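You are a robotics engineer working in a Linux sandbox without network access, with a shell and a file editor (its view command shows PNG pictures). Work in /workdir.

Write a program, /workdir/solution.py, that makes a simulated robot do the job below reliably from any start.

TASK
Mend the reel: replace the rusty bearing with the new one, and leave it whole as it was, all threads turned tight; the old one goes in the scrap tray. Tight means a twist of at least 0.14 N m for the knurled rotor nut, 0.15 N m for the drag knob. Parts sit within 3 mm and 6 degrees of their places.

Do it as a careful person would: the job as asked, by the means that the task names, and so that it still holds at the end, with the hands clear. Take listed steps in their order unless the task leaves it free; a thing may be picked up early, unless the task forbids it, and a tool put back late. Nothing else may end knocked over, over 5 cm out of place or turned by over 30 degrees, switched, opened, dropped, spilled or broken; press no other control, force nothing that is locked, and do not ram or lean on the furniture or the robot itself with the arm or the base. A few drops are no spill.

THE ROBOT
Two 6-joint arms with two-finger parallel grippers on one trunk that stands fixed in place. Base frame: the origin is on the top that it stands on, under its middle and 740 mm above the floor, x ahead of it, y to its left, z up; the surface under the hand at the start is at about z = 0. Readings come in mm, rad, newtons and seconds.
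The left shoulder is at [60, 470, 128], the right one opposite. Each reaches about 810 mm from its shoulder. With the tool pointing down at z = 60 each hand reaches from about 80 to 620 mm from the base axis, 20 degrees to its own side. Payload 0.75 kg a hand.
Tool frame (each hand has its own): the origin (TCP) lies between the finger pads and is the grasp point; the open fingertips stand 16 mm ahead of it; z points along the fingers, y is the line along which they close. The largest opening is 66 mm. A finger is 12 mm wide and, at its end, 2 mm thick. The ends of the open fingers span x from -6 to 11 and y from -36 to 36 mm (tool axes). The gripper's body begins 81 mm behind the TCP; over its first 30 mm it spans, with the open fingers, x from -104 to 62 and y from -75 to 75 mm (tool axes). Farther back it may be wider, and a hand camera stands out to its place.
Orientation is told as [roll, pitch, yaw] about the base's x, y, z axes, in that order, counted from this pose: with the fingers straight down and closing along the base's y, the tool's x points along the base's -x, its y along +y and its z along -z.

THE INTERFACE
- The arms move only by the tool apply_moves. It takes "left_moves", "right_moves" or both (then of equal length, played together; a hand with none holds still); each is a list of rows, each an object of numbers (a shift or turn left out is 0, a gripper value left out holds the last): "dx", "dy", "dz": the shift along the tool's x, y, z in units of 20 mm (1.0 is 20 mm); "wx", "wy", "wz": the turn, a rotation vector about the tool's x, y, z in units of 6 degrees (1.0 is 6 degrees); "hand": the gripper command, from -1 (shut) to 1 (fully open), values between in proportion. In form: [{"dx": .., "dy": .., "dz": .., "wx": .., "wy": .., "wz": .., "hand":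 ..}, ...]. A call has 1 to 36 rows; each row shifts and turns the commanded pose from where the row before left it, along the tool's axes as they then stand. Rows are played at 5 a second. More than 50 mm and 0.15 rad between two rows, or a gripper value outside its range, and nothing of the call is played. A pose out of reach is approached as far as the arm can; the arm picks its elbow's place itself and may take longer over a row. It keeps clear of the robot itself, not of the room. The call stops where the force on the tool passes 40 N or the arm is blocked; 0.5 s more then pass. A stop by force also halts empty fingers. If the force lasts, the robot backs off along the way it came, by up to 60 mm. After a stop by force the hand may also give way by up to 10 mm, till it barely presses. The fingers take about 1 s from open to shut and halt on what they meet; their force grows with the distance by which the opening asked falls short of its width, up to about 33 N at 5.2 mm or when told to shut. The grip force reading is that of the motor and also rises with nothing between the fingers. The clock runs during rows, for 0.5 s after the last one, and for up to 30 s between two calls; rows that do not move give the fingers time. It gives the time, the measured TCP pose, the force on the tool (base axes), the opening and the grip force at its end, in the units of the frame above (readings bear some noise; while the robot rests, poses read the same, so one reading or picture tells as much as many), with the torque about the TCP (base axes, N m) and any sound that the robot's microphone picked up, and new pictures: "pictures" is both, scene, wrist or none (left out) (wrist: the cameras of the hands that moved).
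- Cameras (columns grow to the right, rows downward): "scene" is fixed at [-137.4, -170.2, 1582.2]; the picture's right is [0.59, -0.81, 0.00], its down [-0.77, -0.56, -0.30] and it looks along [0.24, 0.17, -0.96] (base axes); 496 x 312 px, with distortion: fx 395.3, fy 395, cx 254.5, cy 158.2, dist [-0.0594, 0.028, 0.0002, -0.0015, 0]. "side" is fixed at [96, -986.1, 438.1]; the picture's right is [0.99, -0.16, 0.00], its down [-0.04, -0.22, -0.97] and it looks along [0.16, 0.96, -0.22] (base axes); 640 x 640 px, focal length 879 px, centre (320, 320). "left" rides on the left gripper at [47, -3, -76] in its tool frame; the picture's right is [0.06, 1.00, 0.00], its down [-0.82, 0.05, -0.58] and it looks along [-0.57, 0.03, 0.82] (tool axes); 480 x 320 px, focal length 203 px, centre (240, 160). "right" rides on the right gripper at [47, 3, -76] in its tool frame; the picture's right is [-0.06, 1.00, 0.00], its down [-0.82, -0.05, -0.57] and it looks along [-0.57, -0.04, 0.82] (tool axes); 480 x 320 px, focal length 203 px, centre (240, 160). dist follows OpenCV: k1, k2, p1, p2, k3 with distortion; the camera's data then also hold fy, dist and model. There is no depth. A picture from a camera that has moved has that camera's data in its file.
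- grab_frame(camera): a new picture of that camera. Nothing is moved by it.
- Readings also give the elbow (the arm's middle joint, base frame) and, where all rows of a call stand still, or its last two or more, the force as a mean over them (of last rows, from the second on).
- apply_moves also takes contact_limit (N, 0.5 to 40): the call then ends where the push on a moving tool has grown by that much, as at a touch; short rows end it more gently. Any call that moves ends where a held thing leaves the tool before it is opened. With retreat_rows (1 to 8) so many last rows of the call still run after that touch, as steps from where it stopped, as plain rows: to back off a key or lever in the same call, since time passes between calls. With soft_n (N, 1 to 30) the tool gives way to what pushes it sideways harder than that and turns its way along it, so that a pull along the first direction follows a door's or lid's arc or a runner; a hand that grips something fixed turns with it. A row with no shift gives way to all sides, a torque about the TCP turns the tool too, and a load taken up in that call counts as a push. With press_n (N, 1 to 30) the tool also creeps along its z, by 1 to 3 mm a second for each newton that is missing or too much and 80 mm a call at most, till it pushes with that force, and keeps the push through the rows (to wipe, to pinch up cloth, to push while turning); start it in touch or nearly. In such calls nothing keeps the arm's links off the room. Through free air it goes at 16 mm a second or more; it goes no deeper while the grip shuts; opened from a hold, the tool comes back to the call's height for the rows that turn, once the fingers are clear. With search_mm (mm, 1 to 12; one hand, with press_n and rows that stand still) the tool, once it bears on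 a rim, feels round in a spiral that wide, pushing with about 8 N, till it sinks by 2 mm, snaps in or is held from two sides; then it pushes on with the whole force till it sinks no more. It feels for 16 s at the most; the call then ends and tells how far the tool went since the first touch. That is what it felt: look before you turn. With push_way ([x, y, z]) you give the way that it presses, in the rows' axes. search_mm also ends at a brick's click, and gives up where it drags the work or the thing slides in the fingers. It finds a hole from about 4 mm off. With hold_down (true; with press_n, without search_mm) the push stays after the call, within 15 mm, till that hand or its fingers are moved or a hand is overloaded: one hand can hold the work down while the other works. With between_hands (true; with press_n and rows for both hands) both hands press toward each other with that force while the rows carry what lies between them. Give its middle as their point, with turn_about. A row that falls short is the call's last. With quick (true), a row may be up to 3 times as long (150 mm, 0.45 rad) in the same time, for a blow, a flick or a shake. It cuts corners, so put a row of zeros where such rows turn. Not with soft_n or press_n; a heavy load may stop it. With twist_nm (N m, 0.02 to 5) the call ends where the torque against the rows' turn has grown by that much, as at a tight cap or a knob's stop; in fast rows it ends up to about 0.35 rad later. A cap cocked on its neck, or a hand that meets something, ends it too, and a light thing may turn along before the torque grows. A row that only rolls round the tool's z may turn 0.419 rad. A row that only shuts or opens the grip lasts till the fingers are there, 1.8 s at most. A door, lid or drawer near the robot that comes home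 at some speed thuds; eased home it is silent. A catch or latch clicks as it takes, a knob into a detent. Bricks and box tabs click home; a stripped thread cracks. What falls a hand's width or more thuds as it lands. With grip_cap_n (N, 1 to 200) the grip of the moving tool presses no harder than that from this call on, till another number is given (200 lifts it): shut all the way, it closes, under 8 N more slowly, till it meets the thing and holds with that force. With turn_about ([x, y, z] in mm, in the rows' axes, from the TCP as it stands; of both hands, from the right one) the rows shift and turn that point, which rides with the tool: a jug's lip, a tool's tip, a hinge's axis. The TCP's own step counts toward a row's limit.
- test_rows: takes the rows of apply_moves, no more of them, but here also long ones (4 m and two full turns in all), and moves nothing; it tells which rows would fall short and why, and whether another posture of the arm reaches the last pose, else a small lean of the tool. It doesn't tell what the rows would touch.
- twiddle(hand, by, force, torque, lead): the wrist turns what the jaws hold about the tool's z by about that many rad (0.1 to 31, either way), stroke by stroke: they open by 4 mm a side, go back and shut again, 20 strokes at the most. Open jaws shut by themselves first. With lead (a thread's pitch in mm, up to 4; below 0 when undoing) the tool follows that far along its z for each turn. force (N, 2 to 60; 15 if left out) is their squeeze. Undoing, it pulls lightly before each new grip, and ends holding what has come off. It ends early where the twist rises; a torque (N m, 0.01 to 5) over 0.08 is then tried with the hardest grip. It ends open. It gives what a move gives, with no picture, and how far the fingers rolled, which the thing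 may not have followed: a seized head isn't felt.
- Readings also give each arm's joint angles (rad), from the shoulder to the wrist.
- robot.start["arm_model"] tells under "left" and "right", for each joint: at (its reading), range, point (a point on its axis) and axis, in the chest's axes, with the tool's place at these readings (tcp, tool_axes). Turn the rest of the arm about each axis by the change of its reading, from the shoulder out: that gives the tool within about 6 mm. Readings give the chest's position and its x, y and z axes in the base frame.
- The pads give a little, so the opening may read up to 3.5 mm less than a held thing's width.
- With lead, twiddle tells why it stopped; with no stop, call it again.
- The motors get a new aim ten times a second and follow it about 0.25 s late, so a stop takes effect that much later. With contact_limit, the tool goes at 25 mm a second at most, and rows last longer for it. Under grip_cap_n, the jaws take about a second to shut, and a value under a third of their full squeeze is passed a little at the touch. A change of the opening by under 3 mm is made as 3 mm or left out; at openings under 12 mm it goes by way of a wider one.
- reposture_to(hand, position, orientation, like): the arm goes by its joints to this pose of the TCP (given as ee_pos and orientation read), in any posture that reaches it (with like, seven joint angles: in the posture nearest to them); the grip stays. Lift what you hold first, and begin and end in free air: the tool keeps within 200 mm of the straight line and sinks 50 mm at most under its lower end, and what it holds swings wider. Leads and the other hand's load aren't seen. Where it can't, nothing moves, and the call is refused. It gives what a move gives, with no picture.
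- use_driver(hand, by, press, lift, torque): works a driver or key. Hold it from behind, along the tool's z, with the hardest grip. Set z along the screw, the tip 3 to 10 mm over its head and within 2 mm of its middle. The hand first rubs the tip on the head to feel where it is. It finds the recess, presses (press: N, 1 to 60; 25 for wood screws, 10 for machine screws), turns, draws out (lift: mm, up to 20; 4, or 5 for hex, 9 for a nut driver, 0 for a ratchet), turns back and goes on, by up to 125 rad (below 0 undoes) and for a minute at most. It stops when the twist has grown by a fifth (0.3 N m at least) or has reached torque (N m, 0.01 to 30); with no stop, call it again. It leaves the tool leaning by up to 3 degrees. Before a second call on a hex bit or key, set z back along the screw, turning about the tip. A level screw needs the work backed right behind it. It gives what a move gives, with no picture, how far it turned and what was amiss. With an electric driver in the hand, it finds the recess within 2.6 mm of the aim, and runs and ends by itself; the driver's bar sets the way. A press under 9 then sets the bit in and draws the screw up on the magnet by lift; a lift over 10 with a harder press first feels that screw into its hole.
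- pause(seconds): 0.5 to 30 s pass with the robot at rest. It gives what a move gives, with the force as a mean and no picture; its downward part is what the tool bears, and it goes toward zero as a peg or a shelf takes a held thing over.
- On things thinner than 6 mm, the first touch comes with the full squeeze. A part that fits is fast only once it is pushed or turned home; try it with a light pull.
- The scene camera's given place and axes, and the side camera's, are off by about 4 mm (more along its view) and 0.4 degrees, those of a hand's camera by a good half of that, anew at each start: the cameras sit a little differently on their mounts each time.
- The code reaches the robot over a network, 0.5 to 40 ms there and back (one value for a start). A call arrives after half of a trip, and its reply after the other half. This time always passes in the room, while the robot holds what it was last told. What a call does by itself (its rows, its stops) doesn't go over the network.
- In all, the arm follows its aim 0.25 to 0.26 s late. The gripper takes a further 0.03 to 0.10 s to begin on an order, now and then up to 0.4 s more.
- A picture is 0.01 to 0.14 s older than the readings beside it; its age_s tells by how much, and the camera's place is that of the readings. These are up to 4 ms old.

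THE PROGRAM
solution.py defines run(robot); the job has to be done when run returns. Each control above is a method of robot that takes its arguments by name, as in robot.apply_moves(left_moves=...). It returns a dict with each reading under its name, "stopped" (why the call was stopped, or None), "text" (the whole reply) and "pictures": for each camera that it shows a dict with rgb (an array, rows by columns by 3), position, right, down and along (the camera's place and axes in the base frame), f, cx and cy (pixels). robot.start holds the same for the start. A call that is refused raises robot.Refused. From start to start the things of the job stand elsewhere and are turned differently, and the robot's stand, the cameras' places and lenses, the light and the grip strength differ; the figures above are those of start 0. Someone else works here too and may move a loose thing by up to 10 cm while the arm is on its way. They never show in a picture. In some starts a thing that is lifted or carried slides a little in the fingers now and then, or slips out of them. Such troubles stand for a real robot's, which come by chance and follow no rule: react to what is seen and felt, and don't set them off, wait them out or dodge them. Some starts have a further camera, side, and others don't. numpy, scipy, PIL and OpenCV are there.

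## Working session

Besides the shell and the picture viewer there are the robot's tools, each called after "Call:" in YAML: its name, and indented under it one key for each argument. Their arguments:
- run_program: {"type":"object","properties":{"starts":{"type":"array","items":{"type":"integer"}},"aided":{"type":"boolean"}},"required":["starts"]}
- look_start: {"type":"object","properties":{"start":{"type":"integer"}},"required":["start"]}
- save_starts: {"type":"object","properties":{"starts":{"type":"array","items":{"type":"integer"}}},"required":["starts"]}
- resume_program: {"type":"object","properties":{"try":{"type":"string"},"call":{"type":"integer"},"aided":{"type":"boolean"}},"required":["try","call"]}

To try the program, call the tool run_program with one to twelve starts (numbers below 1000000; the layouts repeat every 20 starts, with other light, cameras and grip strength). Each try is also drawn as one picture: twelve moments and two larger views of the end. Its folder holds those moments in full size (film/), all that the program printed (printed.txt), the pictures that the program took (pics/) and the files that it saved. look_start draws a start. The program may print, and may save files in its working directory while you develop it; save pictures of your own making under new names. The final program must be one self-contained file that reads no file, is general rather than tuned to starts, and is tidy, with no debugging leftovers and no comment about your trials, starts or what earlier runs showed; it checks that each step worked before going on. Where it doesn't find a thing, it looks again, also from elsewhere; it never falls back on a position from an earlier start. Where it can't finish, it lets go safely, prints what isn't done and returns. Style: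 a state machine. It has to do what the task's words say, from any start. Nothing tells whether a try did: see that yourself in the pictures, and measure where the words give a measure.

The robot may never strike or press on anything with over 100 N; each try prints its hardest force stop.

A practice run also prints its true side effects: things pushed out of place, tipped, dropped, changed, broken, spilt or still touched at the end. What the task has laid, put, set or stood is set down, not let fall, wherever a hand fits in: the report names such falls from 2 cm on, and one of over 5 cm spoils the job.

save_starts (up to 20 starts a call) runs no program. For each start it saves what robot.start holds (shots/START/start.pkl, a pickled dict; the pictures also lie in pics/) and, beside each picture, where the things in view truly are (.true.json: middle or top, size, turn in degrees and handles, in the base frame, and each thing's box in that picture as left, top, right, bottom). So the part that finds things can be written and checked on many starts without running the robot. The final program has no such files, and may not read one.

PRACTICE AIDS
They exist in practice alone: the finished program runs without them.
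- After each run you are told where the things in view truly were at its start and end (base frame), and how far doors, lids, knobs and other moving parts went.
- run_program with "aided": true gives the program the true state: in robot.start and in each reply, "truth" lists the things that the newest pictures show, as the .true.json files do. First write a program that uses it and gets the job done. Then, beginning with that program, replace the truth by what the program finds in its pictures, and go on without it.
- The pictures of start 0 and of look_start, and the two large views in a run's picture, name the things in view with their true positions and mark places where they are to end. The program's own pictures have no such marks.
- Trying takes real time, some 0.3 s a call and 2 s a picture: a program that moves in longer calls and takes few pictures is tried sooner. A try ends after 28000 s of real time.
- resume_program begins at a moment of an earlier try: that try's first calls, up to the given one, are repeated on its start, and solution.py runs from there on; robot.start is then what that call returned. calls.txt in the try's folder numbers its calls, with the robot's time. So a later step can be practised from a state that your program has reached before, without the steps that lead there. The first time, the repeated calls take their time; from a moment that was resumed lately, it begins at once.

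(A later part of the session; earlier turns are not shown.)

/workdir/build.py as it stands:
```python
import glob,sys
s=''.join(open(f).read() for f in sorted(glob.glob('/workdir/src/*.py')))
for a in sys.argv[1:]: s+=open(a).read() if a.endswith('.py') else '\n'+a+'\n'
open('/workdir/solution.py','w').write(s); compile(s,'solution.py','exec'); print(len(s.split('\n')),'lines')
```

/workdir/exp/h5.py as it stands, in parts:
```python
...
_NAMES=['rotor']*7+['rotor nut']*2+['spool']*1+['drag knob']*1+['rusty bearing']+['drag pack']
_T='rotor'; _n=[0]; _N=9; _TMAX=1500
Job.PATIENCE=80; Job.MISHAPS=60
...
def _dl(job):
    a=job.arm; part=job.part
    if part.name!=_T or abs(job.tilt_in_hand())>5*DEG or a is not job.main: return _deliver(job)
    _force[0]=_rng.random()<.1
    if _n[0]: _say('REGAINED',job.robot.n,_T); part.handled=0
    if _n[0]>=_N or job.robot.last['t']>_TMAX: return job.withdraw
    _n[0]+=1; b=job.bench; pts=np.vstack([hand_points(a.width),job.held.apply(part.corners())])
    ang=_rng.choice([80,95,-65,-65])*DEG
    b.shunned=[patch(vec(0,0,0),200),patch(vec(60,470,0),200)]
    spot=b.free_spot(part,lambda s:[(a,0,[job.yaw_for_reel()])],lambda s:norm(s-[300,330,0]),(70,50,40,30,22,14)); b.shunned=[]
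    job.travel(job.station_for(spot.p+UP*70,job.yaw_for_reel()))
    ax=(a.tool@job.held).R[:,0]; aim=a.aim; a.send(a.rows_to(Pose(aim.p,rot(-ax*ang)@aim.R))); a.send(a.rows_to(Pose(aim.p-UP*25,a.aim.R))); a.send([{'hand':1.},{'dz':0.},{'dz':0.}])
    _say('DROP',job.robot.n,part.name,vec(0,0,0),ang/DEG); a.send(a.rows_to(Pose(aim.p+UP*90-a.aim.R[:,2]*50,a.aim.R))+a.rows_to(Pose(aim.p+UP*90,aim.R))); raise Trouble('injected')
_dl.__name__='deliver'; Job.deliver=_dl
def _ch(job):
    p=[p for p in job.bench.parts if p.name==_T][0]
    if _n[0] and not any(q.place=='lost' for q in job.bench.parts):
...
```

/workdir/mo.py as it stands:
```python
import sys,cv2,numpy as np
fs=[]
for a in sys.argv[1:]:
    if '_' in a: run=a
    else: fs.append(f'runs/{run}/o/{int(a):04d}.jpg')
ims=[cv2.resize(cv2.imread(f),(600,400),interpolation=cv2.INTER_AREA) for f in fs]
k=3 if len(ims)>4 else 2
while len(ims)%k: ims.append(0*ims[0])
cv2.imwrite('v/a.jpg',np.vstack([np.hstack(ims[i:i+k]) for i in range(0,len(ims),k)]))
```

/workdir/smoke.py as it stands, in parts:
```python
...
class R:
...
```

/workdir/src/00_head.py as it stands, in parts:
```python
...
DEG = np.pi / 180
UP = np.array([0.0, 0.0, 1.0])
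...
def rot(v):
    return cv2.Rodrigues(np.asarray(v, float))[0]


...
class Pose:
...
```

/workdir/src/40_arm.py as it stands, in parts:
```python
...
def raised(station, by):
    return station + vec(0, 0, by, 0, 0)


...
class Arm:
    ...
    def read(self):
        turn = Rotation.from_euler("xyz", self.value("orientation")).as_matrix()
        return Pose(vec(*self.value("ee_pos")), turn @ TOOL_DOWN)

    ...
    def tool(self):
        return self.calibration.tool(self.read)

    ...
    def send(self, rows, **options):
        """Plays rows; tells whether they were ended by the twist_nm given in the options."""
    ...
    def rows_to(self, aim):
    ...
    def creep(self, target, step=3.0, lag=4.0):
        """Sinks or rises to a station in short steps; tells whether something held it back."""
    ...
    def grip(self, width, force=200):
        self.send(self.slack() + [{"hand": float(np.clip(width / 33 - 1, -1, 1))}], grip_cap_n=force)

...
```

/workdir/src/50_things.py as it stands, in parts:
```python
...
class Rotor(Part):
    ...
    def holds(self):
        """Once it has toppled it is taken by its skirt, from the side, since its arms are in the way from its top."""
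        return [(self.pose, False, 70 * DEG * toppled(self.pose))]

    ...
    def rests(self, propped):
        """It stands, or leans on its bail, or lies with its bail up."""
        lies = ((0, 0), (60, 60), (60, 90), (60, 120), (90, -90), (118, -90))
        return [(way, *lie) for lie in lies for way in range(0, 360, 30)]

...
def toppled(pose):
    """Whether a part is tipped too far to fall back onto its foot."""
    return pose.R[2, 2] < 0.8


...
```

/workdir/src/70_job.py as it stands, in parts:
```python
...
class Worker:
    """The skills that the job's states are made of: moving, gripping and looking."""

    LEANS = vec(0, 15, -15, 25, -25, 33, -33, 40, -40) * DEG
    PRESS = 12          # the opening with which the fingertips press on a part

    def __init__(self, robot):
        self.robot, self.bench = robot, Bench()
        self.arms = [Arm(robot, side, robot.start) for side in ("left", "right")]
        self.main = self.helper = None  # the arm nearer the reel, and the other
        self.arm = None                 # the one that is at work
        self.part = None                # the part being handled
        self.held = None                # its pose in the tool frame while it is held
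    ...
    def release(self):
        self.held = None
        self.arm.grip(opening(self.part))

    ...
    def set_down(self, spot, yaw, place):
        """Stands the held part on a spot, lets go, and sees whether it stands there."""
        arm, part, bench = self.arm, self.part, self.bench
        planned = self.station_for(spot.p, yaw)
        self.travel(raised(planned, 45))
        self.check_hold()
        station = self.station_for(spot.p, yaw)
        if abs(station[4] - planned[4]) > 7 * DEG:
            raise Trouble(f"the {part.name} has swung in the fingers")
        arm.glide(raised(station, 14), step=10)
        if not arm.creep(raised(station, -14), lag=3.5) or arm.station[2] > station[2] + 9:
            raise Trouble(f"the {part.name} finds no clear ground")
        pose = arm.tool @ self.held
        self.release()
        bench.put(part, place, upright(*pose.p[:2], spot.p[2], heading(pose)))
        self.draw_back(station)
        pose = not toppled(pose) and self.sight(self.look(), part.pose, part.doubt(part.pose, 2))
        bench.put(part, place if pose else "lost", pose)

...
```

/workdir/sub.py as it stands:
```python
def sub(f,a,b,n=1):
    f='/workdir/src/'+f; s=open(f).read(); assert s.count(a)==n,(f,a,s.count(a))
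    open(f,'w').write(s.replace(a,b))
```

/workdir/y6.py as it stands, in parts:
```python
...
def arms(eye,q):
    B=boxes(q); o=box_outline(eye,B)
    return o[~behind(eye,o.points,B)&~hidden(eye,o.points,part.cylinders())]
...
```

```bash
cd /workdir; cat sh.sh; ./sh.sh 032_start40 353 408 'align|evidence|resting' | cut -c1-200; echo; ./sh.sh 032_start40 557 700 'align|evidence|resting' | cut -c1-200
```

```text
#!/bin/bash
awk -v a=$2 -v b=$3 '{if(match($0,/#[0-9]+/)){n=substr($0,RSTART+1,RLENGTH-1)+0}} n>=a&&n<=b' runs/$1/detail.txt | grep -v "${4:-resting\|align\|evidence}" | cut -c1-150
  #353 align reel sup 0.53 n 54 [-0.1 -1.1  0.4] [-0.   0.  -0.1]
  #353 resting rotor sup 0.58 n 178 [ 16.2 -20.9  36.6] [0. 0. 0.] at [259.  245.8  36.6] tilt 122
  evidence 9.8 [243.4 266.   20.9] far 143
FOUND rotor [243.4 266.   20.9] tilt 122 true {'centre': [237.0, 281.0, 36.0], 'yaw': 128.0, 'tilt': 118, 'n': 353}
#353 t=618 pick_up rotor
  grasp left [254.5 251.6  45.4] [-52.3  40. ] gap 37.4
  #356 align reel sup 0.64 n 76 [0.4 0.5 1.4] [-0.  -0.3  0. ]
  #356 sight rotor sup 1.00 n 33 [-0.6  0.3  1.3] [3.9 1.2 1.6] at [258.4 246.2  37.9] tilt 118
  #358 align reel sup 0.62 n 53 [ 0.2  0.6 -0.1] [-0.  -0.   0.1]
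  #358 sight rotor sup 0.75 n 51 [-3.1  3.4 -2.7] [-4.1  1.9 -1.8] at [255.3 249.6  35.1] tilt 120
  #368 creep True | st [-47.9 162.1  52. ] [-51.7  41.2] F [-3.4 -2.5  9.2] Tz 0.09 w 65.8 1.3
  #368 TROUBLE the fingers do not get round the rotor | st [-47.9 162.1  52. ] [-51.7  41.2] F [-3.4 -2.5  9.2] Tz 0.09 w 65.8 1.3
#368 t=638 recover rotor
#370 t=640 pick_up rotor
  grasp left [253.6 251.7  45. ] [-51.3  15. ] gap 34.6
  #373 align reel sup 0.75 n 80 [ 0.2  0.4 -0.3] [ 0.1 -0.   0. ]
  #373 sight rotor sup 0.62 n 109 [ 3.8 -3.3  2. ] [-0.9  2.8 -2.3] at [258.9 246.4  37. ] tilt 119
  #375 align reel sup 0.73 n 66 [ 0.2  0.8 -0.5] [ 0.1 -0.1  0. ]
  #375 sight rotor sup 0.61 n 113 [-0.1 -0.1  1. ] [ 0.2 -3.8  0.9] at [258.9 246.4  38. ] tilt 121
  #384 creep False | st [-44.5 158.2  48.2] [-53.   15.2] F [ 0.7 -1.6  2.3] Tz -0.02 w 65.6 0.2
  #387 check_hold rotor sup 0.54 n 99 [-2.5  3.7  0.1] [-0.1 -1.3 -0.5] held [4.2 0.2 8.9] -106.5
  #387 check_hold rotor sup 0.58 n 102 [-2.7  4.2 -1.1] [ 1.7  0.9 -0.2] held [ 5.   0.4 10. ] -103.7
#387 t=658 deliver rotor
#387 t=658 put_down rotor
  spot [291.4 346.    0. ]
  #389 check_hold rotor sup 0.47 n 80 [0.3 0.6 0.2] [ 2.  -0.4 -0.1] held [4.6 0.4 9.4] -105.6
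  #389 check_hold rotor sup 0.51 n 87 [-0.   0.2  0.2] [1.  0.4 0.2] held [5.  0.5 9.8] -104.3
  #398 creep True foot [ -9.4 255.3  19.9] | st [ -4.1 264.   24.2] [ 61.6 -40.2] F [ 1.9  4.  15.2] Tz -0.07 w 55.0 33.4
#401 t=678 miss rotor
  #402 resting rotor sup 0.41 n 114 [ 0.5 -1.4  0.8] [0. 0. 0.] at [293.  348.6   0.8] tilt 1
  #402 resting rotor sup 0.63 n 26 [-36.9 -12.8  24.3] [0. 0. 0.] at [193.1 309.7  24.3] tilt 55
  #402 resting rotor sup 0.70 n 19 [42.8 27.1 24.8] [0. 0. 0.] at [465.3 277.1  24.8] tilt 56
  #402 resting rotor sup 0.32 n 12 [-1.5 61.7 28.1] [0. 0. 0.] at [368.5 524.2  28.1] tilt 87
  #402 resting rotor sup 0.38 n 21 [ 6.5 -3.2 24.6] [0. 0. 0.] at [286.5 291.8  24.6] tilt 63
  #402 resting rotor sup 0.39 n 36 [43.3  4.5 26.8] [0. 0. 0.] at [388.3 334.5  26.8] tilt 89
#402 t=679 search rotor
  #405 align reel sup 0.74 n 113 [-0.1 -0.2  0. ] [-0.  -0.  -0.1]
  #405 resting rotor sup 0.80 n 149 [-9.7 -0.2  0.7] [0. 0. 0.] at [292.8 349.8   0.7] tilt 0
  #405 resting rotor sup 0.46 n 36 [ 38.2 -49.9  28.1] [0. 0. 0.] at [383.2  87.6  34.8] tilt 96
  #405 resting rotor sup 0.47 n 35 [  4.6 -42.7  36.2] [0. 0. 0.] at [407.1  89.8  42.9] tilt 115
  #405 resting rotor sup 0.54 n 61 [-31.3 -12.5  23.4] [0. 0. 0.] at [391.2 -50.   23.4] tilt 68
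  #405 resting rotor sup 0.57 n 65 [-1.4 22.3 24.1] [0. 0. 0.] at [333.6 -67.7  28.1] tilt 61
  #405 resting rotor sup 0.30 n 53 [-43.5  22.6  37.2] [0. 0. 0.] at [316.5 382.6  37.2] tilt 122
  evidence 13.0 [292.8 349.6  30.7] far 263
  evidence 4.6 [417.2 -40.4  34.8] far 438
  evidence 1.5 [339.7 -93.2  42.6] far 430
#405 t=714 search rotor
#405 t=714 inspect rotor
  #408 resting rotor sup 0.72 n 204 [0.1 1.7 0.4] [0. 0. 0.] at [292.9 351.4   0.4] tilt 0
  evidence 19.7 [293.1 351.4  30.4] far 168
FOUND rotor [293.1 351.4  30.4] tilt 0 true {'centre': [293.0, 376.0, 30.0], 'yaw': 89.0, 'tilt': 0, 'n': 408}
#408 t=740 pick_up rotor
  grasp left [294.2 351.3  28.4] [-1.6  0. ] gap 44.1

  #557 align reel sup 0.64 n 70 [-0.7  0.  -0.3] [ 0.1 -0.1 -0.1]
  #557 resting rotor sup 0.54 n 183 [-27.8  -3.4  37. ] [0. 0. 0.] at [156.8 236.6  37. ] tilt 117
  evidence 9.0 [183.5 239.2  23.4] far 130
FOUND rotor [183.5 239.2  23.4] tilt 117 true {'centre': [190.0, 249.0, 36.0], 'yaw': 4.0, 'tilt': 118, 'n': 557}
#557 t=1092 pick_up rotor
  grasp left [168.  237.7  43.2] [  5.7 -33. ] gap 12.8
  #560 sight rotor sup 0.69 n 235 [ 0.3  0.3 -0.1] [-2.6  0.4 -0.6] at [157.2 236.9  36.9] tilt 118
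  #562 sight rotor sup 0.68 n 235 [-0.  -0.2 -0.2] [ 3.2  0.6 -0.2] at [157.2 236.7  36.6] tilt 118
  #572 creep True | st [-133.6  147.4   47.6] [  5.5 -33. ] F [ 2.1  2.8 20.6] Tz 0.0 w 65.8 1.2
  #572 TROUBLE the fingers do not get round the rotor | st [-133.6  147.4   47.6] [  5.5 -33. ] F [ 2.1  2.8 20.6] Tz 0.0 w 65.8 1.2
#572 t=1113 recover rotor
#574 t=1116 pick_up rotor
  grasp left [164.6 237.4  45.6] [-174.6   40. ] gap 16.9
  #577 sight rotor sup 0.97 n 34 [1.3 0.1 0.2] [-0.5 -0.4 -0.3] at [158.5 236.8  36.9] tilt 117
  #579 sight rotor sup 0.62 n 65 [ 0.2 -0.2 -0.8] [ 1.2 -1.  -0.7] at [158.7 236.7  36.1] tilt 116
  #589 creep True | st [-136.3  146.7   51.2] [-175.1   40.3] F [ 2.9  2.7 21.6] Tz -0.08 w 66.0 1.9
  #589 TROUBLE the fingers do not get round the rotor | st [-136.3  146.7   51.2] [-175.1   40.3] F [ 2.9  2.7 21.6] Tz -0.08 w 66.0 1.9
#589 t=1134 recover rotor
#591 t=1137 pick_up rotor
  grasp left [164.3 237.2  45.8] [4.6 0. ] gap 28.3
  #594 sight rotor sup 0.59 n 183 [-1.2 -0.9  3. ] [ 2.2  4.3 -2.2] at [157.4 235.8  39.1] tilt 120
  #596 sight rotor sup 0.60 n 168 [-0.3 -0.4 -0.2] [ 0.8 -0.4  0.3] at [157.1 235.5  38.8] tilt 120
  #605 creep False | st [-139.   145.9   48.6] [ 5. -0.] F [ 0.3 -1.4  2.5] Tz 0.01 w 65.5 0.0
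  #608 check_hold rotor sup 0.54 n 110 [ 3.4  0.3 -1.4] [ 0.6 -2.5 -1.1] held [ 2.2 -0.  11. ] 117.7
  #608 check_hold rotor sup 0.57 n 111 [ 3.8  0.4 -1.5] [ 0.6 -1.7 -0.1] held [ 1.8  0.  11.2] 118.4
#608 t=1159 deliver rotor
#608 t=1159 put_down rotor
  spot [291.4 346.    0. ]
  #610 check_hold rotor sup 0.62 n 125 [ 0.1  0.3 -0.3] [ 1.2  0.4 -0.9] held [ 1.8  0.1 11.6] 117.5
  #618 creep True foot [ -9.2 256.3  26.4] | st [-12.  250.8  36.4] [61.6 40.5] F [-4.5 -2.5 21.1] Tz 0.16 w 55.1 32.8
#621 t=1176 miss rotor
  #622 resting rotor sup 0.84 n 154 [-35.3  -4.5  36.6] [0. 0. 0.] at [304.7 365.5  36.6] tilt 118
  #622 resting rotor sup 0.59 n 57 [ 6.6 36.7 28.6] [0. 0. 0.] at [376.6 526.7  28.6] tilt 78
  #622 resting rotor sup 0.47 n 97 [ 36.1 -16.6  24.3] [0. 0. 0.] at [323.6 420.9  24.3] tilt 66
  #622 resting rotor sup 0.42 n 14 [15.3  1.4 24.4] [0. 0. 0.] at [397.8 271.4  24.4] tilt 61
  #622 resting rotor sup 0.24 n 26 [-38.7  -6.4  38.1] [0. 0. 0.] at [288.8 291.1  38.1] tilt 115
  #622 resting rotor sup 0.52 n 48 [ 4.  -2.5  0.7] [0. 0. 0.] at [384.  407.5   0.7] tilt 0
  evidence 25.9 [316.5 389.3  22.8] far 169
  evidence 1.9 [394.5 503.4  34.7] far 338
  evidence 2.3 [323.8 448.3  36.5] far 227
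#622 t=1176 search rotor
#622 t=1176 inspect rotor
  #625 resting rotor sup 0.63 n 218 [-10.4 -20.5  36.4] [0. 0. 0.] at [306.1 368.8  36.4] tilt 117
  evidence 15.2 [318.1 392.7  22.8] far 133
FOUND rotor [318.1 392.7  22.8] tilt 117 true {'centre': [321.0, 408.0, 36.0], 'yaw': 63.0, 'tilt': 118, 'n': 625}
#625 t=1206 pick_up rotor
  grasp left [311.5 379.6  41.5] [ 63.2 -40. ] gap 40.8
  #628 sight rotor sup 0.72 n 244 [-0.6 -0.3  0.2] [-2.1 -2.5  1.1] at [305.5 368.5  36.6] tilt 118
  #630 sight rotor sup 0.65 n 198 [ 0.2 -0.1  0.4] [ 0.1  0.6 -0.3] at [305.7 368.4  36.9] tilt 118
  #640 creep True | st [  9.3 288.   48.2] [ 62.9 -40.5] F [-2.2  4.  24.4] Tz -0.05 w 66.0 0.0
  #640 TROUBLE the fingers do not get round the rotor | st [  9.3 288.   48.2] [ 62.9 -40.5] F [-2.2  4.  24.4] Tz -0.05 w 66.0 0.0
#640 t=1227 recover rotor
#642 t=1230 pick_up rotor
  grasp left [309.1 375.2  45.8] [-117.4   40. ] gap 50.7
  #645 sight rotor sup 0.97 n 35 [0.5 0.1 0.6] [ 0.7 -0.1  0.5] at [306.1 368.6  37.5] tilt 117
  #647 sight rotor sup 0.63 n 65 [ 0.2  0.3 -0.8] [ 2.   3.  -1.5] at [306.3 368.9  36.6] tilt 117
  #657 creep True | st [  8.5 285.1  51.6] [-116.    40.3] F [-2.3  4.4 20. ] Tz -0.1 w 66.0 0.7
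  #657 TROUBLE the fingers do not get round the rotor | st [  8.5 285.1  51.6] [-116.    40.3] F [-2.3  4.4 20. ] Tz -0.1 w 66.0 0.7
#657 t=1248 recover rotor
#659 t=1251 pick_up rotor
  grasp left [310.1 376.7  45.3] [ 63.6 -15. ] gap 42.1
  #662 sight rotor sup 0.68 n 228 [ 0.2 -1.8  0.5] [-2.9 -3.1  1.9] at [306.6 367.4  37.3] tilt 118
  #664 sight rotor sup 0.65 n 212 [ 0.2 -0.4  0.2] [1.4 2.  0.1] at [306.7 366.9  37.6] tilt 117
  #675 creep False | st [  9.  284.3  47.3] [ 65.  -14.8] F [0.  1.3 7.8] Tz -0.07 w 66.0 0.0
  #678 check_hold rotor sup 0.63 n 140 [ 0.9  1.8 -0.9] [-0.  -0.2  0.5] held [ 2.4 -0.1 13.4] 102.4
#678 t=1275 deliver rotor
#678 t=1275 put_down rotor
  spot [291.4 346.    0. ]
  #680 check_hold rotor sup 0.58 n 130 [ 0.3  0.1 -0.2] [ 0.1 -0.4  0.4] held [ 2.4 -0.4 13.7] 102.1
  #680 check_hold rotor sup 0.59 n 130 [ 0.3  0.1 -0.2] [ 0.1 -0.4  0.4] held [ 2.4 -0.3 13.7] 102.1
  #688 creep True foot [ -9.1 255.3  23.3] | st [-12.8 249.4  35.3] [61.7 40.3] F [-2.5 -3.5 16.2] Tz 0.14 w 55.1 32.5
#691 t=1291 miss rotor
  #692 resting rotor sup 0.54 n 66 [-20.  -19.5  21. ] [0. 0. 0.] at [347.5 488.   21. ] tilt 62
  #692 resting rotor sup 0.15 n 15 [ 11.5 -49.   24.1] [0. 0. 0.] at [341.5 248.5  24.1] tilt 54
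  #692 resting rotor sup 0.64 n 123 [-41.2  -2.3  37. ] [0. 0. 0.] at [311.3 392.7  37. ] tilt 117
  #692 resting rotor sup 0.48 n 23 [ 34.8 -47.8  23.8] [0. 0. 0.] at [414.8 222.2  23.8] tilt 64
  #692 resting rotor sup 0.53 n 102 [ -1.  -71.6  34.4] [0. 0. 0.] at [319.  405.9  34.4] tilt 120
  #692 resting rotor sup 0.64 n 43 [55.  -4.6 25.3] [0. 0. 0.] at [442.5 435.4  25.3] tilt 66
  evidence 2.4 [373.9 486.4  35.1] far 296
  evidence 10.3 [325.2 415.5  23.2] far 195
  evidence 4.3 [329.5 429.6  19.2] far 210
#692 t=1292 search rotor
#692 t=1292 inspect rotor
  #695 resting rotor sup 0.55 n 187 [-12.5 -17.7  38.1] [0. 0. 0.] at [312.7 397.8  38.1] tilt 119
  evidence 8.9 [326.1 420.4  23.6] far 130
FOUND rotor [326.1 420.4  23.6] tilt 119 true {'centre': [330.0, 435.0, 36.0], 'yaw': 58.0, 'tilt': 118, 'n': 695}
#695 t=1321 pick_up rotor
  grasp left [318.8 408.1  43.1] [ 59.2 -40. ] gap 39.0
  #698 sight rotor sup 0.69 n 233 [-0.6 -0.3 -0.8] [-0.6 -2.9 -0.3] at [312.1 397.5  37.3] tilt 118
  #700 sight rotor sup 0.61 n 211 [-0.1  0.2 -0.1] [ 0.2  0.5 -0.5] at [312.  397.7  37.2] tilt 118
```

```bash
cd /workdir; python - <<'E'
from sub import sub
sub('50_things.py','70 * DEG * toppled','87 * DEG * toppled')
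sub('70_job.py','''        pose = arm.tool @ self.held
        self.release()
''','''        pose = arm.tool @ self.held
        if toppled(pose) and not part.by_faces:
            arm.grip(0, self.LOOSE)
            arm.creep(raised(arm.station, -12), lag=3.5)
        self.release()
''')
sub('70_job.py','''    PRESS = 12 ''','''    LOOSE = 10          # N: in so light a grip a part that is pressed onto its rim swings toward its foot
    PRESS = 12 ''')
s=open('exp/h5.py').read()
# topple within the arm's leans only: grip is released with the part turned by the wrist about the finger axis or the arm axis
s=s.replace("ax=(a.tool@job.held).R[:,0]; aim=a.aim; a.send(a.rows_to(Pose(aim.p,rot(-ax*ang)@aim.R))); a.send(a.rows_to(Pose(aim.p-UP*25,a.aim.R))); a.send([{'hand':1.},{'dz':0.},{'dz':0.}])",
"""ax=(a.tool@job.held).R[:,0]; aim=a.aim
    def snd(rows):
        try: a.send(rows)
        except Trouble: pass
    snd(a.rows_to(Pose(aim.p,rot(-ax*ang)@aim.R))); snd(a.rows_to(Pose(aim.p-UP*25,a.aim.R))); snd([{'hand':1.},{'dz':0.},{'dz':0.}])""")
s=s.replace("a.send(a.rows_to(Pose(aim.p+UP*90-a.aim.R[:,2]*50,a.aim.R))+a.rows_to(Pose(aim.p+UP*90,aim.R)))","snd(a.rows_to(Pose(aim.p+UP*90-a.aim.R[:,2]*50,a.aim.R))); snd(a.rows_to(Pose(aim.p+UP*90,aim.R))); snd(a.rows_to(Pose(aim.p+UP*90,aim.R)))")
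s=s.replace("[80,95,-65,-65]","[80,85,95,-60]").replace("_TMAX=1500","_TMAX=1800")
open('exp/h5.py','w').write(s)
E
python build.py harness.py exp/h5.py && timeout 500 python -u smoke.py | tail -5
```

```text
2249 lines
smoke ok
```

Call:
run_program:
  starts: [40,53,49,50]
  aided: true

```text
start 40: the program ran to its end; ended at 2248 s after 869 calls; force stops 0; side effects: rl rotor was dropped, not set down; picture: runs/033_start40/film.png
truly, at the start (base frame, mm): new bearing middle [173.0, -117.0, 8.0], turned -44.0 degrees; reel rotor middle [300.0, 84.0, 120.0], turned -90.0 degrees; loaded spool middle [300.0, 100.0, 149.0], turned -90.0 degrees; drag pack middle [300.0, 100.0, 178.0], turned -90.0 degrees; drag knob middle [300.0, 100.0, 198.0], turned -90.0 degrees; scrap tray inside top [369.0, -74.0, 4.0], turned 19.0 degrees; leaflet middle [543.0, 396.0, 133.0], turned -79.0 degrees
truly, at the end (base frame, mm): new bearing middle [173.0, -117.0, 8.0], turned -44.0 degrees; reel rotor middle [326.0, 256.0, 30.0], turned 55.0 degrees; loaded spool middle [164.0, 166.0, 23.0], turned -76.0 degrees; drag pack middle [179.0, 101.0, 6.0], turned 135.0 degrees; knurled rotor nut middle [372.0, 211.0, 18.0], turned 44.0 degrees; drag knob middle [313.0, 187.0, 14.0], turned 115.0 degrees; rusty bearing middle [300.0, 100.0, 103.0], turned -90.0 degrees; scrap tray inside top [369.0, -74.0, 4.0], turned 19.0 degrees; leaflet middle [544.0, 396.0, 133.0], turned -79.0 degrees; scrap tray middle [369.0, -74.0, 15.0], turned 19.0 degrees
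Not done: the rusty bearing is not in the tray; the new bearing is not
calls 869 t 2247.9

start 53: the program ran to its end; ended at 1892 s after 775 calls; force stops 0; side effects: rl rotor on the floor; rl rotor was dropped, not set down; picture: runs/033_start53/film.png
truly, at the start (base frame, mm): new bearing middle [290.0, -113.0, 8.0], turned -60.0 degrees; reel rotor middle [300.0, 34.0, 120.0], turned -90.0 degrees; loaded spool middle [300.0, 50.0, 149.0], turned -90.0 degrees; drag pack middle [300.0, 50.0, 178.0], turned -90.0 degrees; drag knob middle [300.0, 50.0, 198.0], turned -90.0 degrees; scrap tray inside top [160.0, -13.0, 4.0], turned 48.0 degrees; leaflet middle [523.0, 418.0, 133.0], turned -102.0 degrees
truly, at the end (base frame, mm): new bearing middle [290.0, -113.0, 8.0], turned -60.0 degrees; reel rotor middle [88.0, 647.0, -710.0], turned 108.0 degrees; loaded spool middle [161.0, 129.0, 23.0], turned -90.0 degrees; drag pack middle [272.0, 177.0, 6.0], turned -45.0 degrees; knurled rotor nut middle [320.0, 208.0, 18.0], turned 46.0 degrees; drag knob middle [351.0, 160.0, 14.0], turned 143.0 degrees; rusty bearing middle [300.0, 50.0, 103.0], turned -90.0 degrees; scrap tray inside top [160.0, -13.0, 4.0], turned 48.0 degrees; leaflet middle [523.0, 418.0, 133.0], turned -102.0 degrees; scrap tray middle [160.0, -13.0, 15.0], turned 48.0 degrees
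Not done: the rusty bearing is not in the tray; the new bearing is not
calls 775 t 1892.4

start 49: the program ran to its end; ended at 1237 s after 724 calls; force stops 0; side effects: rl rotor was dropped, not set down; picture: runs/033_start49/film.png
truly, at the start (base frame, mm): new bearing middle [182.0, -80.0, 8.0], turned -145.0 degrees; reel rotor middle [300.0, 84.0, 120.0], turned -90.0 degrees; loaded spool middle [300.0, 100.0, 149.0], turned -90.0 degrees; drag pack middle [300.0, 100.0, 178.0], turned -90.0 degrees; drag knob middle [300.0, 100.0, 198.0], turned -90.0 degrees; scrap tray inside top [342.0, -91.0, 4.0], turned 178.0 degrees
truly, at the end (base frame, mm): new bearing middle [182.0, -80.0, 8.0], turned -145.0 degrees; reel rotor middle [244.0, 257.0, 30.0], turned -90.0 degrees; loaded spool middle [385.0, 227.0, 23.0], turned -90.0 degrees; drag pack middle [306.0, 210.0, 6.0], turned -45.0 degrees; knurled rotor nut middle [178.0, 163.0, 18.0], turned 58.0 degrees; drag knob middle [178.0, 99.0, 14.0], turned -90.0 degrees; rusty bearing middle [300.0, 100.0, 103.0], turned -90.0 degrees; scrap tray inside top [342.0, -91.0, 4.0], turned 178.0 degrees; leaflet middle [557.0, 456.0, 133.0], turned -98.0 degrees
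Not done: the rusty bearing is not in the tray; the new bearing is not
calls 724 t 1236.7

start 50: the program ran to its end; ended at 1228 s after 472 calls; force stops 0; side effects: none; picture: runs/033_start50/film.png
truly, at the start (base frame, mm): new bearing middle [239.0, -15.0, 8.0], turned 28.0 degrees; reel rotor middle [300.0, 84.0, 120.0], turned -90.0 degrees; loaded spool middle [300.0, 100.0, 149.0], turned -90.0 degrees; drag pack middle [300.0, 100.0, 178.0], turned -90.0 degrees; drag knob middle [300.0, 100.0, 198.0], turned -90.0 degrees; scrap tray inside top [156.0, -145.0, 4.0], turned -125.0 degrees
truly, at the end (base frame, mm): new bearing middle [239.0, -15.0, 8.0], turned 28.0 degrees; reel rotor middle [345.0, 262.0, 36.0], turned 143.0 degrees; loaded spool middle [386.0, 225.0, 23.0], turned -93.0 degrees; drag pack middle [176.0, 101.0, 6.0], turned 135.0 degrees; knurled rotor nut middle [176.0, 165.0, 18.0], turned 58.0 degrees; drag knob middle [302.0, 211.0, 14.0], turned 97.0 degrees; rusty bearing middle [300.0, 100.0, 103.0], turned -90.0 degrees; scrap tray inside top [156.0, -145.0, 4.0], turned -125.0 degrees; leaflet middle [535.0, 411.0, 133.0], turned -82.0 degrees; scrap tray middle [156.0, -145.0, 15.0], turned -125.0 degrees
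Not done: the rusty bearing is not in the tray; the new bearing is not
calls 472 t 1228.3
```

```bash
cd /workdir; python sl.py 033
```

```text
== 033_start40 rotor 
  #279 z0:msi <[362 389 31] 1 true [353 386 30] -130 0 n 289>P OK
  #308 z0:msi <[378 323 30] 1 true [364 325 30] -150 0 n 318>P OK
  #337 z0:msi <[342 384 40] 59 true [336 385 26] -126 59 n 350>P !#369 the fingers did not close on the rotor Pmsi <[310 374 38] 59 true [302 378 26] -140 59 n 381>P!Pmsi <[301 353 37] 60 true [297 352 28] -101 61 n 412>P !#436 the rotor has left the fingers msi <[305 371 19] 121 true [300 387 36] 123 118 n 443>PD !#477 the left arm was stopped in row 1 (left hand): the held thing left the toolmsi <[300 297 31 ] 0 true [315 312 30] 18 0 n 484>P OK
  #503 z0:msi <[334 331 31] 0 true [325 328 30] -121 0 n 513>P OK
  #533 z0:msi <[423 262 39] 59 true [423 263 26] -89 59 n 543>P!Pmsi <[431 240 39] 61 true [437 243 28] -52 61 n 572>PG !#593 no hand gets at the rotor mssi <[424 271 31] 1 true [423 267 30] -92 0 n 602>P OK
  #621 z0:msi <[349 277 30] 0 true [354 273 30] -69 0 n 631>P OK
  #652 z0:msi <[362 372 30] 0 true [351 372 30] -132 0 n 662>P OK
  #682 z0:msi <[327 433 22] 118 true [327 452 36] 82 118 n 692>PGmssi <[328 426 24 ] 118 true [327 446 36] 84 118 n 710>PD !#748 the rotor finds no clear ground D!msi <[289 532 31] 0 true [295 530 30] -67 0 n 768>P OK
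  #788 z0:msississ {[[345, 238], 1.02,[318, 170], 0.61,[310, 258], 0.6,[210, 155], 0.31,[3}sssisssssssssississss <at last [326 256 30] 55 180 n 866>
== 033_start49 rotor 
  #293 z0:msi <[377 623 32] 1 true [370 601 30] -115 0 n 303>P !#315 the fingers do not get round the rotor P OKDP OK
  #383 z0:msi <[360 575 31] 0 true [348 557 30] -137 0 n 393>P!P OKDP OK
  #468 z0:msi <[365 633 31] 1 true [366 610 30] -83 0 n 478>P OK
  #498 z0:msisissi <[278 664 23] 120 true [275 664 36] 109 118 n 517>PGmsi <[282 685 25 ] 117 true [279 685 36] 110 118 n 536>PDmsi <[285 356 31 ] 1 true [291 361 30] 63 0 n 577>P OKDP OK
  #628 z0:msi <[394 573 31] 1 true [384 551 30] -124 0 n 638>P!P OKDP OK <at last [241 267 68] -85 1 n 708>D
== 033_start50 rotor 
  #284 z0:msi <[361 411 30] 1 true [350 392 30] -132 0 n 294>P OK
  #319 z0:msi <[409 412 31] 0 true [392 407 30] 169 0 n 329>P OK
  #353 z0:msi <[364 350 29] 1 true [365 328 30] -82 0 n 363>P OK
  #382 z0:msi <[288 392 30] 0 true [299 376 30] -37 0 n 392>P OK
  #411 z0:msss {[[390, 282], 0.75,[352, 268], 0.44,[430, 278], 0.4,[422, 135], 0.29,[4}sssssssssssssssss <at last [345 262 36] 143 161 n 469>
== 033_start53 rotor 
  #273 z0:msssi <[254 262 23] 118 true [251 260 36] -84 118 n 289>PD !#327 the rotor finds no clear ground DP OKDP OK
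  #395 z0:msi <[375 684 24] 120 true [374 700 36] 81 118 n 405>P !#420 the fingers do not get round the rotor PDmsi <[217 299 30] 1 true [204 292 30] -124 0 n 464>P OK
  #485 z0:msssi <[233 246 30] 0 true [230 237 30] -87 0 n 501>P OK
  #521 z0:mssi <[215 627 24] 116 true [207 631 36] -123 118 n 534>PGmsi <[226 654 23] 118 true [218 657 36] -121 118 n 552>PDmsi <[206 289 31] 1 true [216 304 30] 31 0 n 592>P OKDP OK
  #643 z0:msi <[366 625 31] 0 true [377 640 30] 20 0 n 653>P OKDP OK
  #707 z0:msss {[[195, 602], 0.23,[192, 678], 0.22,[228, 658], 0.18,[288, 678], 0.18,[}sssssssisssssssss <at last [88 647 -710] 108 0 n 772>
```

```bash
cd /workdir; ./sh.sh 033_start40 350 440 | cut -c1-170; python mo.py 033_start40 353 355 384 386
```

```text
FOUND rotor [342.3 384.   40.5] tilt 59 true {'centre': [336.0, 385.0, 26.0], 'yaw': -126.0, 'tilt': 59, 'n': 350}
#350 t=597 pick_up rotor
  grasp left [365.7 396.6  37.5] [-151.8   33. ] gap 20.4
  #353 sight rotor sup 0.59 n 161 [-0.5 -0.8 -0.1] [-4.6 -6.3  4. ] at [364.4 395.3  25. ] tilt 62
  #355 sight rotor sup 0.61 n 156 [ 0.1  0.6 -1.6] [-1.6  2.5  0.3] at [364.5 395.9  23.6] tilt 59
  #368 creep False | st [ 63.1 306.1  35.3] [-152.2   33.1] F [-0.5  0.1  2.6] Tz 0.0 w 66.0 0.1
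  #369 TROUBLE the fingers did not close on the rotor | st [ 63.1 306.1  35. ] [-152.2   33.2] F [-1.1 -0.5  0.2] Tz -0.01 w 0.0 25.7
#369 t=619 recover rotor
#371 t=623 pick_up rotor
  grasp left [365.4 396.4  35.9] [-151.9   33. ] gap 19.8
  #374 sight rotor sup 0.30 n 80 [-14.1  -4.5   1.3] [ 0.7 -3.6  1.4] at [350.6 391.4  24.8] tilt 63
#374 t=626 lose rotor
#374 t=626 miss rotor
#375 t=627 search rotor
#375 t=627 inspect rotor
FOUND rotor [310.3 374.6  38.8] tilt 59 true {'centre': [302.0, 378.0, 26.0], 'yaw': -140.0, 'tilt': 59, 'n': 381}
#381 t=670 pick_up rotor
  grasp left [322.5 403.8  32.4] [ 67.3 -33. ] gap 50.4
  #385 sight rotor sup 0.62 n 197 [0.1 0.3 0.6] [ 0.8  1.  -0.8] at [320.3 398.6  23.8] tilt 59
  #387 sight rotor sup 0.65 n 209 [ 0.2 -0.2  0.4] [-0.   0.3 -0.7] at [320.5 398.5  24.3] tilt 59
  #402 creep False | st [ 21.1 313.7  33.5] [ 67.  -32.9] F [1.7 0.6 2.3] Tz -0.08 w 65.6 0.4
  #403 TROUBLE the fingers did not close on the rotor | st [ 21.2 313.6  33.5] [ 66.9 -32.9] F [-0.3 -0.1 -0.4] Tz -0.01 w 0.0 25.7
#403 t=700 recover rotor
#405 t=704 pick_up rotor
  grasp left [320.9 399.4  36.8] [-113.1   33. ] gap 41.2
  #408 sight rotor sup 0.30 n 82 [-5.6 -8.5  0.4] [-0.5  1.1 -2.6] at [314.9 390.1  24.8] tilt 58
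#408 t=713 lose rotor
#408 t=713 miss rotor
#409 t=714 search rotor
#409 t=714 inspect rotor
FOUND rotor [301.2 353.7  37.2] tilt 60 true {'centre': [297.0, 352.0, 28.0], 'yaw': -101.0, 'tilt': 61, 'n': 412}
#412 t=747 pick_up rotor
  grasp left [326.4 363.   34.6] [-159.8   33. ] gap 42.9
  #415 sight rotor sup 0.56 n 151 [1.  1.6 3.2] [-5.7 -2.3  4.1] at [326.5 364.2  25.4] tilt 60
  #417 sight rotor sup 0.56 n 155 [-1.2 -0.1 -0.4] [ 1.5 -0.8 -0. ] at [325.1 364.1  24.8] tilt 61
  #433 creep False | st [ 24.4 274.9  37.5] [-158.6   33.2] F [ 1.3 -1.   2.2] Tz -0.02 w 66.0 0.1
  #436 TROUBLE the rotor has left the fingers | st [ 24.7 274.4  76. ] [-158.6   33. ] F [-0.3  0.2 -3.8] Tz 0.02 w 49.0 30.9
#436 t=778 recover rotor
#439 t=781 miss rotor
#440 t=782 search rotor
#440 t=782 inspect rotor[ WARN:0@0.020] global loadsave.cpp:275 findDecoder imread_('runs/033_start40/o/0384.jpg'): can't open/read file: check file path/integrity
Traceback (most recent call last):
  File "/workdir/mo.py", line 6, in <module>
    ims=[cv2.resize(cv2.imread(f),(600,400),interpolation=cv2.INTER_AREA) for f in fs]
         ~~~~~~~~~~^^^^^^^^^^^^^^^^^^^^^^^^^^^^^^^^^^^^^^^^^^^^^^^^^^^^^^
cv2.error: OpenCV(4.12.0) /io/opencv/modules/imgproc/src/resize.cpp:4208: error: (-215:Assertion failed) !ssize.empty() in function 'resize'
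```

View /workdir/v/a.jpg

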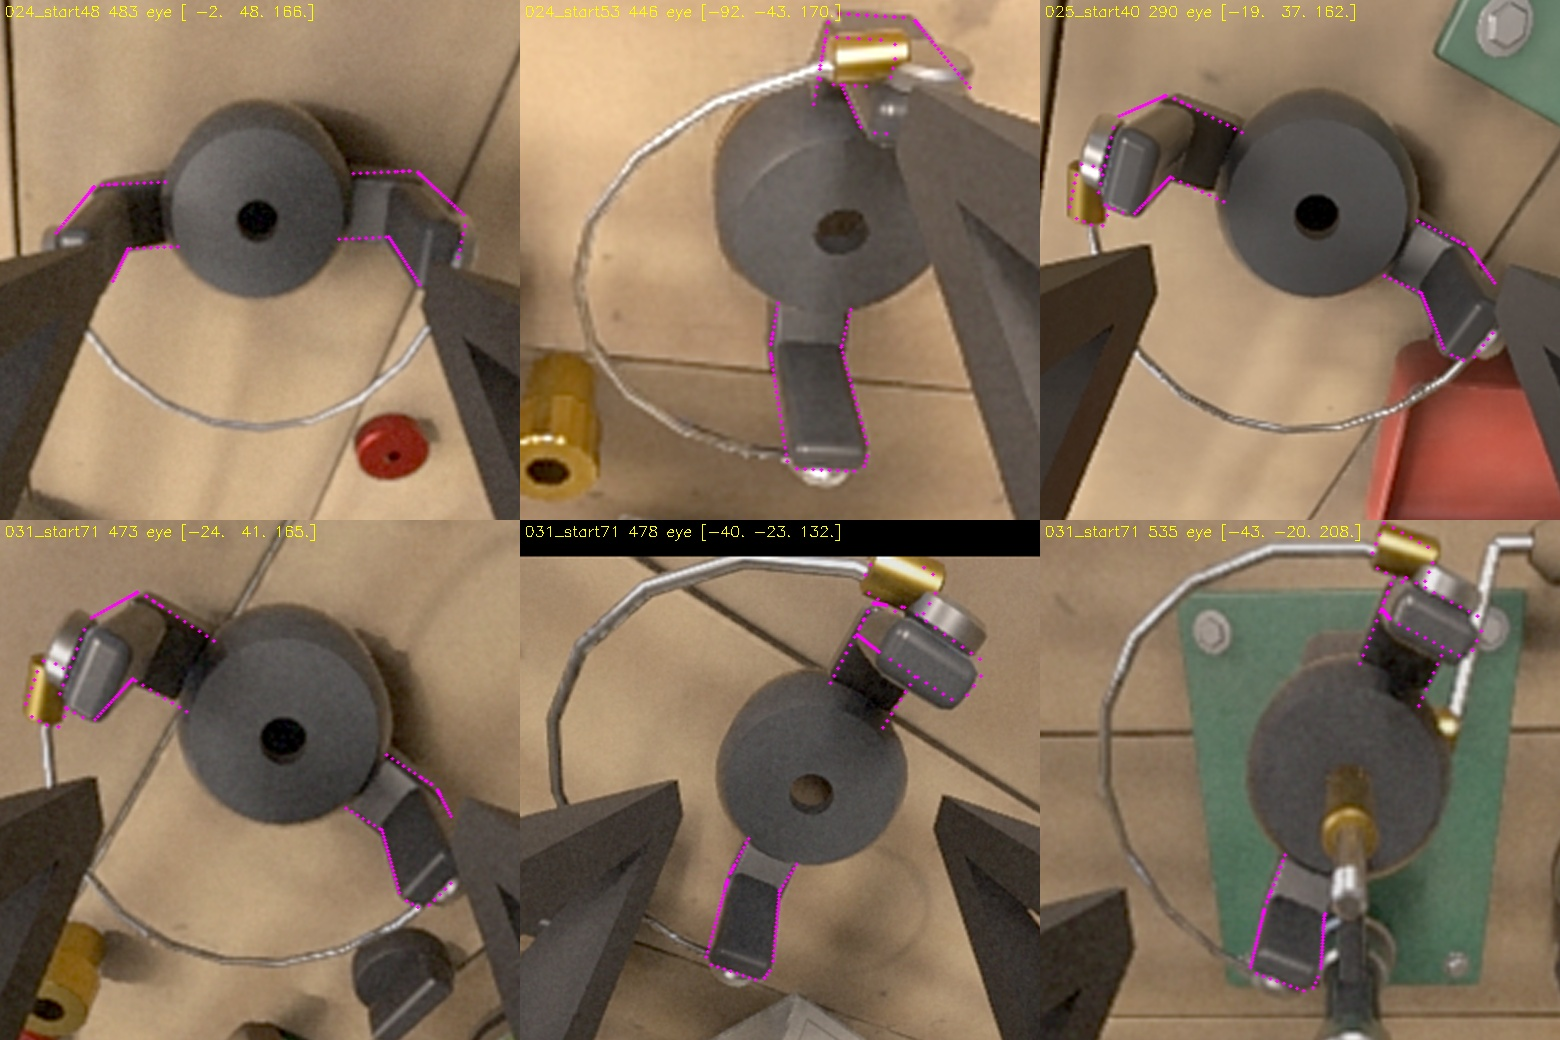

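```bash
cd /workdir; python - <<'E'
from sub import sub
sub('50_things.py','''        """It stands, or leans on its bail, or lies with its bail up."""
        lies = ((0, 0), (60, 60), (60, 90), (60, 120), (90, -90), (118, -90))''','''        """It stands, or leans on its bail, or lies with its bail up, or stands on its arms."""
        lies = ((0, 0), (60, 60), (60, 90), (60, 120), (90, -90), (118, -90), (180, 0))''')
E
cat src/30_kin.py src/35_cal.py; sed -n 1,60p src/55_spot.py; awk 'length>120 {print FILENAME": "FNR": "length}' src/*.py; cat build.py
```

```text
# ---------------------------------------------------------------- kinematics

class Linkage:
    """An arm's six joints: waist, shoulder, elbow, forearm roll, wrist pitch and wrist roll."""

    AXES = np.eye(3)[[2, 1, 1, 2, 1, 2]]

    def __init__(self, model, chest):
        used = [i for i, (low, high) in enumerate(model["range"]) if high > low]
        axes, points, angles = (np.array(model[key], float)[used] for key in ("axis", "point", "at"))
        straight, places = Pose(np.array(chest, float)), []
        for axis, point, angle in zip(axes, points, angles):
            places.append(straight.apply(point))
            back = rot(-angle * axis / norm(axis))
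            straight = straight @ Pose(point - back @ point, back)
        self.shoulder = places[1]
        self.upper = (places[2] - places[1]) * [1, 0, 1]
        self.fore = norm(places[4] - places[2])
        self.hand = norm(straight.apply(np.array(model["tcp"], float)) - places[4])
        self.span = norm(self.upper) + self.fore - 14
        self.low, self.high = np.array(model["range"], float)[used].T

    def forward(self, joints):
        """The tool's pose, and its twist for a turn of each joint."""
        pose, axes, points = Pose(self.shoulder), [], []
        links = (0 * UP, self.upper, 0 * UP, self.fore * UP, 0 * UP, self.hand * UP)
        for axis, angle, link in zip(self.AXES, joints, links):
            axes.append(pose.R @ axis)
            points.append(pose.p)
            turn = rot(axis * angle)
            pose = pose @ Pose(turn @ link, turn)
        return pose, np.c_[np.cross(axes, pose.p - points), axes].T

    def inverse(self, position, axes):
        """Joint angles (elbow up), elbow and wrist for tool poses; out of reach the arm is stretched."""
        wrist = position - self.hand * axes[..., 2]
        x, y, z = np.moveaxis(wrist - self.shoulder, -1, 0)
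        out, upper = np.hypot(x, y), norm(self.upper)
        far = np.clip(np.hypot(out, z), 10, upper + self.fore - 1e-6)
        waist = np.arctan2(y, x)
        rise = np.arctan2(out, z) - np.arccos((upper ** 2 + far ** 2 - self.fore ** 2) / (2 * upper * far))
        slope = rise + np.pi - np.arccos((upper ** 2 + self.fore ** 2 - far ** 2) / (2 * upper * self.fore))
        shoulder = rise - np.arctan2(self.upper[0], self.upper[2])
        forearm = Rotation.from_euler("ZY", np.stack([waist, slope], -1)).as_matrix()
        m = np.swapaxes(forearm, -1, -2) @ axes
        joints = np.stack([waist, shoulder, slope - shoulder, np.arctan2(m[..., 1, 2], m[..., 0, 2]),
                           np.arccos(np.clip(m[..., 2, 2], -1, 1)), np.arctan2(m[..., 2, 1], -m[..., 2, 0])], -1)
        return joints, wrist - self.fore * forearm[..., 2], wrist

    def joints(self, pose):
        return self.inverse(pose.p, pose.R)[0]


class Calibration:
    """A Kalman filter for what the readings do not tell: the true poses of a tool and of its camera.

    The state holds the camera's seat (6), the joints' offsets (6), the sag of shoulder and elbow (2),
    a shift of the whole arm (3) and a slow drift of that shift over the table (9).
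    """

    STRAY = spread(0.3, 0.3, 0.3, 0.1 * DEG, 0.1 * DEG, 0.1 * DEG)

    def __init__(self, linkage, mount):
        self.linkage, self.mount = linkage, mount
        self.middle = vec(250, 0.25 * linkage.shoulder[1], 200)
        self.cov = spread(2, 2, 3, *[0.25 * DEG] * 3, *vec(1.2, 0.8, 0.8, 2.5, 1.5, 3, 0.5, 0.5) * DEG,
                          10, 10, 10, *[0.7] * 9)
        self.state = np.zeros(len(self.cov))
        shift = self.effect(tool_pose(self.middle, 0))[:3]
        self.cov = np.linalg.inv(np.linalg.inv(self.cov) + shift.T @ np.linalg.inv(spread(7, 7, 4)) @ shift)

    def effect(self, read):
        """The tool's twist for a change of each state."""
        jacobian = self.linkage.forward(self.linkage.joints(read))[1]
        shift = np.eye(6, 3)
        return np.hstack([np.zeros((6, 6)), jacobian, jacobian[:, 1:3] * jacobian[2, 1:3] / 400, shift,
                          np.kron((read.p - self.middle) / 200, shift)])

    def tool(self, read):
        return read.moved(self.effect(read) @ self.state)

    def reading(self, tool):
        """The pose that is read when the tool truly stands at this one."""
        read = tool
        for _ in range(3):
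            read = tool.moved(-self.effect(read) @ self.state)
        return read

    def camera(self, read):
        return self.tool(read) @ Pose(np.zeros(3)).moved(self.state[:6]) @ self.mount

    def sway(self, read, thing, held):
        """How a thing seems to move in the picture for a change of each state, and the scatter of that."""
        tool = self.tool(read)
        lever = np.eye(6)
        lever[:3, 3:] = -skew(thing.p - tool.p)
        effect = self.effect(read) * (not held)
        effect[:, :6] = np.kron(np.eye(2), tool.R)
        return -lever @ effect, lever @ self.STRAY @ lever.T

    def doubt(self, read, thing, held=False):
        """The covariance of where a thing at a known pose seems to be."""
        sway, stray = self.sway(read, thing, held)
        return sway @ self.cov @ sway.T + 4 * stray

    def learn(self, read, view, found, thing=None):
        """Takes in a fit of a fixed thing whose pose is known, or else of the fingers."""
        relative = view.pose.inverse() @ found.pose
        before, prior = self.state, np.linalg.inv(self.cov)
        for _ in range(3):
            known = thing or self.tool(read)
            sway, stray = self.sway(read, known, thing is None)
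            damping = np.linalg.inv(np.eye(6) + found.weight @ stray)
            pull = damping @ (found.weight @ (self.camera(read) @ relative).minus(known) + found.pull)
            self.cov = np.linalg.inv(prior + sway.T @ damping @ found.weight @ sway)
            self.state = self.state + self.cov @ (sway.T @ pull + prior @ (before - self.state))


# ---------------------------------------------------------------- finding things from afar by their colours

COLOURS = ("other", "dark", "wood", "white", "grey", "blue", "red", "green")
WORK_AREA = ((-60, 640), (-560, 680))


def grid(x, y, step, z=0.0):
    """Points that fill a rectangle, edges included, at most a step apart."""
    xs, ys = (np.linspace(low, high, int(np.ceil((high - low) / step)) + 1) for low, high in (x, y))
    return np.array([(a, b, z) for a in xs for b in ys])


def border(x, y, step, z=0.0):
    points = grid(x, y, step, z)
    return points[np.isin(points[:, 0], x) | np.isin(points[:, 1], y)]


def colour_labels(view):
    """Each pixel's place in COLOURS, with the light judged from the table's wood."""
    image = cv2.GaussianBlur(view.rgb, (0, 0), 0.6) + 1
    pixels = view.project(grid((60, 450), (-400, 400), 15))
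    table = image[tuple(np.int32(pixels[view.sees(pixels)]).T[::-1])]
    table = table[table[:, 0] > 1.4 * table[:, 2]]
    if len(table) > 20:
        image *= vec(145, 108, 74) / np.median(table, 0)
    red, green, blue = np.moveaxis(image, -1, 0)
    tests = (red < 85, (red > 1.12 * green) & (green > 1.22 * blue), (blue > 120) & (blue > 0.7 * red),
             (blue > 0.75 * red) & (red < 125), (blue > 1.05 * red) & (blue > 45),
             red > 2.1 * green, (green > 1.2 * red) & (green > 1.1 * blue))
    labels = np.zeros(red.shape, int)
    for label, test in enumerate(tests, 1):
        labels[test] = label
    return labels * (view.blind == 0)


@dataclass
class Pattern:
    """How a thing looks from afar: groups of its points, each with what the colours there count."""
    colour: str
    groups: list
    enough: float
    turn: float = np.pi     # how far it may be turned either way

    def score(self, view, labels, places):
        turns = Rotation.from_euler("z", places[:, 2:]).as_matrix().transpose(0, 2, 1)
        total = 0
        for points, counts in self.groups:
            seen = view.read(labels, view.project(points @ turns + (places * [1, 1, 0])[:, None]))
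            total = total + np.array([counts.get(colour, 0) for colour in COLOURS])[seen].mean(1)
        return total

    def spot(self, view):
        """The upright pose on the table that suits the picture best, or None."""
        labels, random = colour_labels(view), np.random.default_rng(0)
        points = self.groups[0][0]
        pixels = np.r_[np.argwhere(labels == COLOURS.index(self.colour))[:, ::-1], [(0, 0)]]
        seeds = view.on_level(pixels, points[:, 2].mean())
        low, high = np.transpose(WORK_AREA)
src/20_hand.py: 22: 121
src/40_arm.py: 234: 123
src/50_things.py: 198: 121
src/50_things.py: 301: 123
src/55_spot.py: 89: 124
src/60_bench.py: 10: 126
src/60_bench.py: 181: 124
src/70_job.py: 146: 123
src/70_job.py: 333: 121
src/70_job.py: 344: 122
src/70_job.py: 439: 123
import glob,sys
s=''.join(open(f).read() for f in sorted(glob.glob('/workdir/src/*.py')))
for a in sys.argv[1:]: s+=open(a).read() if a.endswith('.py') else '\n'+a+'\n'
open('/workdir/solution.py','w').write(s); compile(s,'solution.py','exec'); print(len(s.split('\n')),'lines')
```

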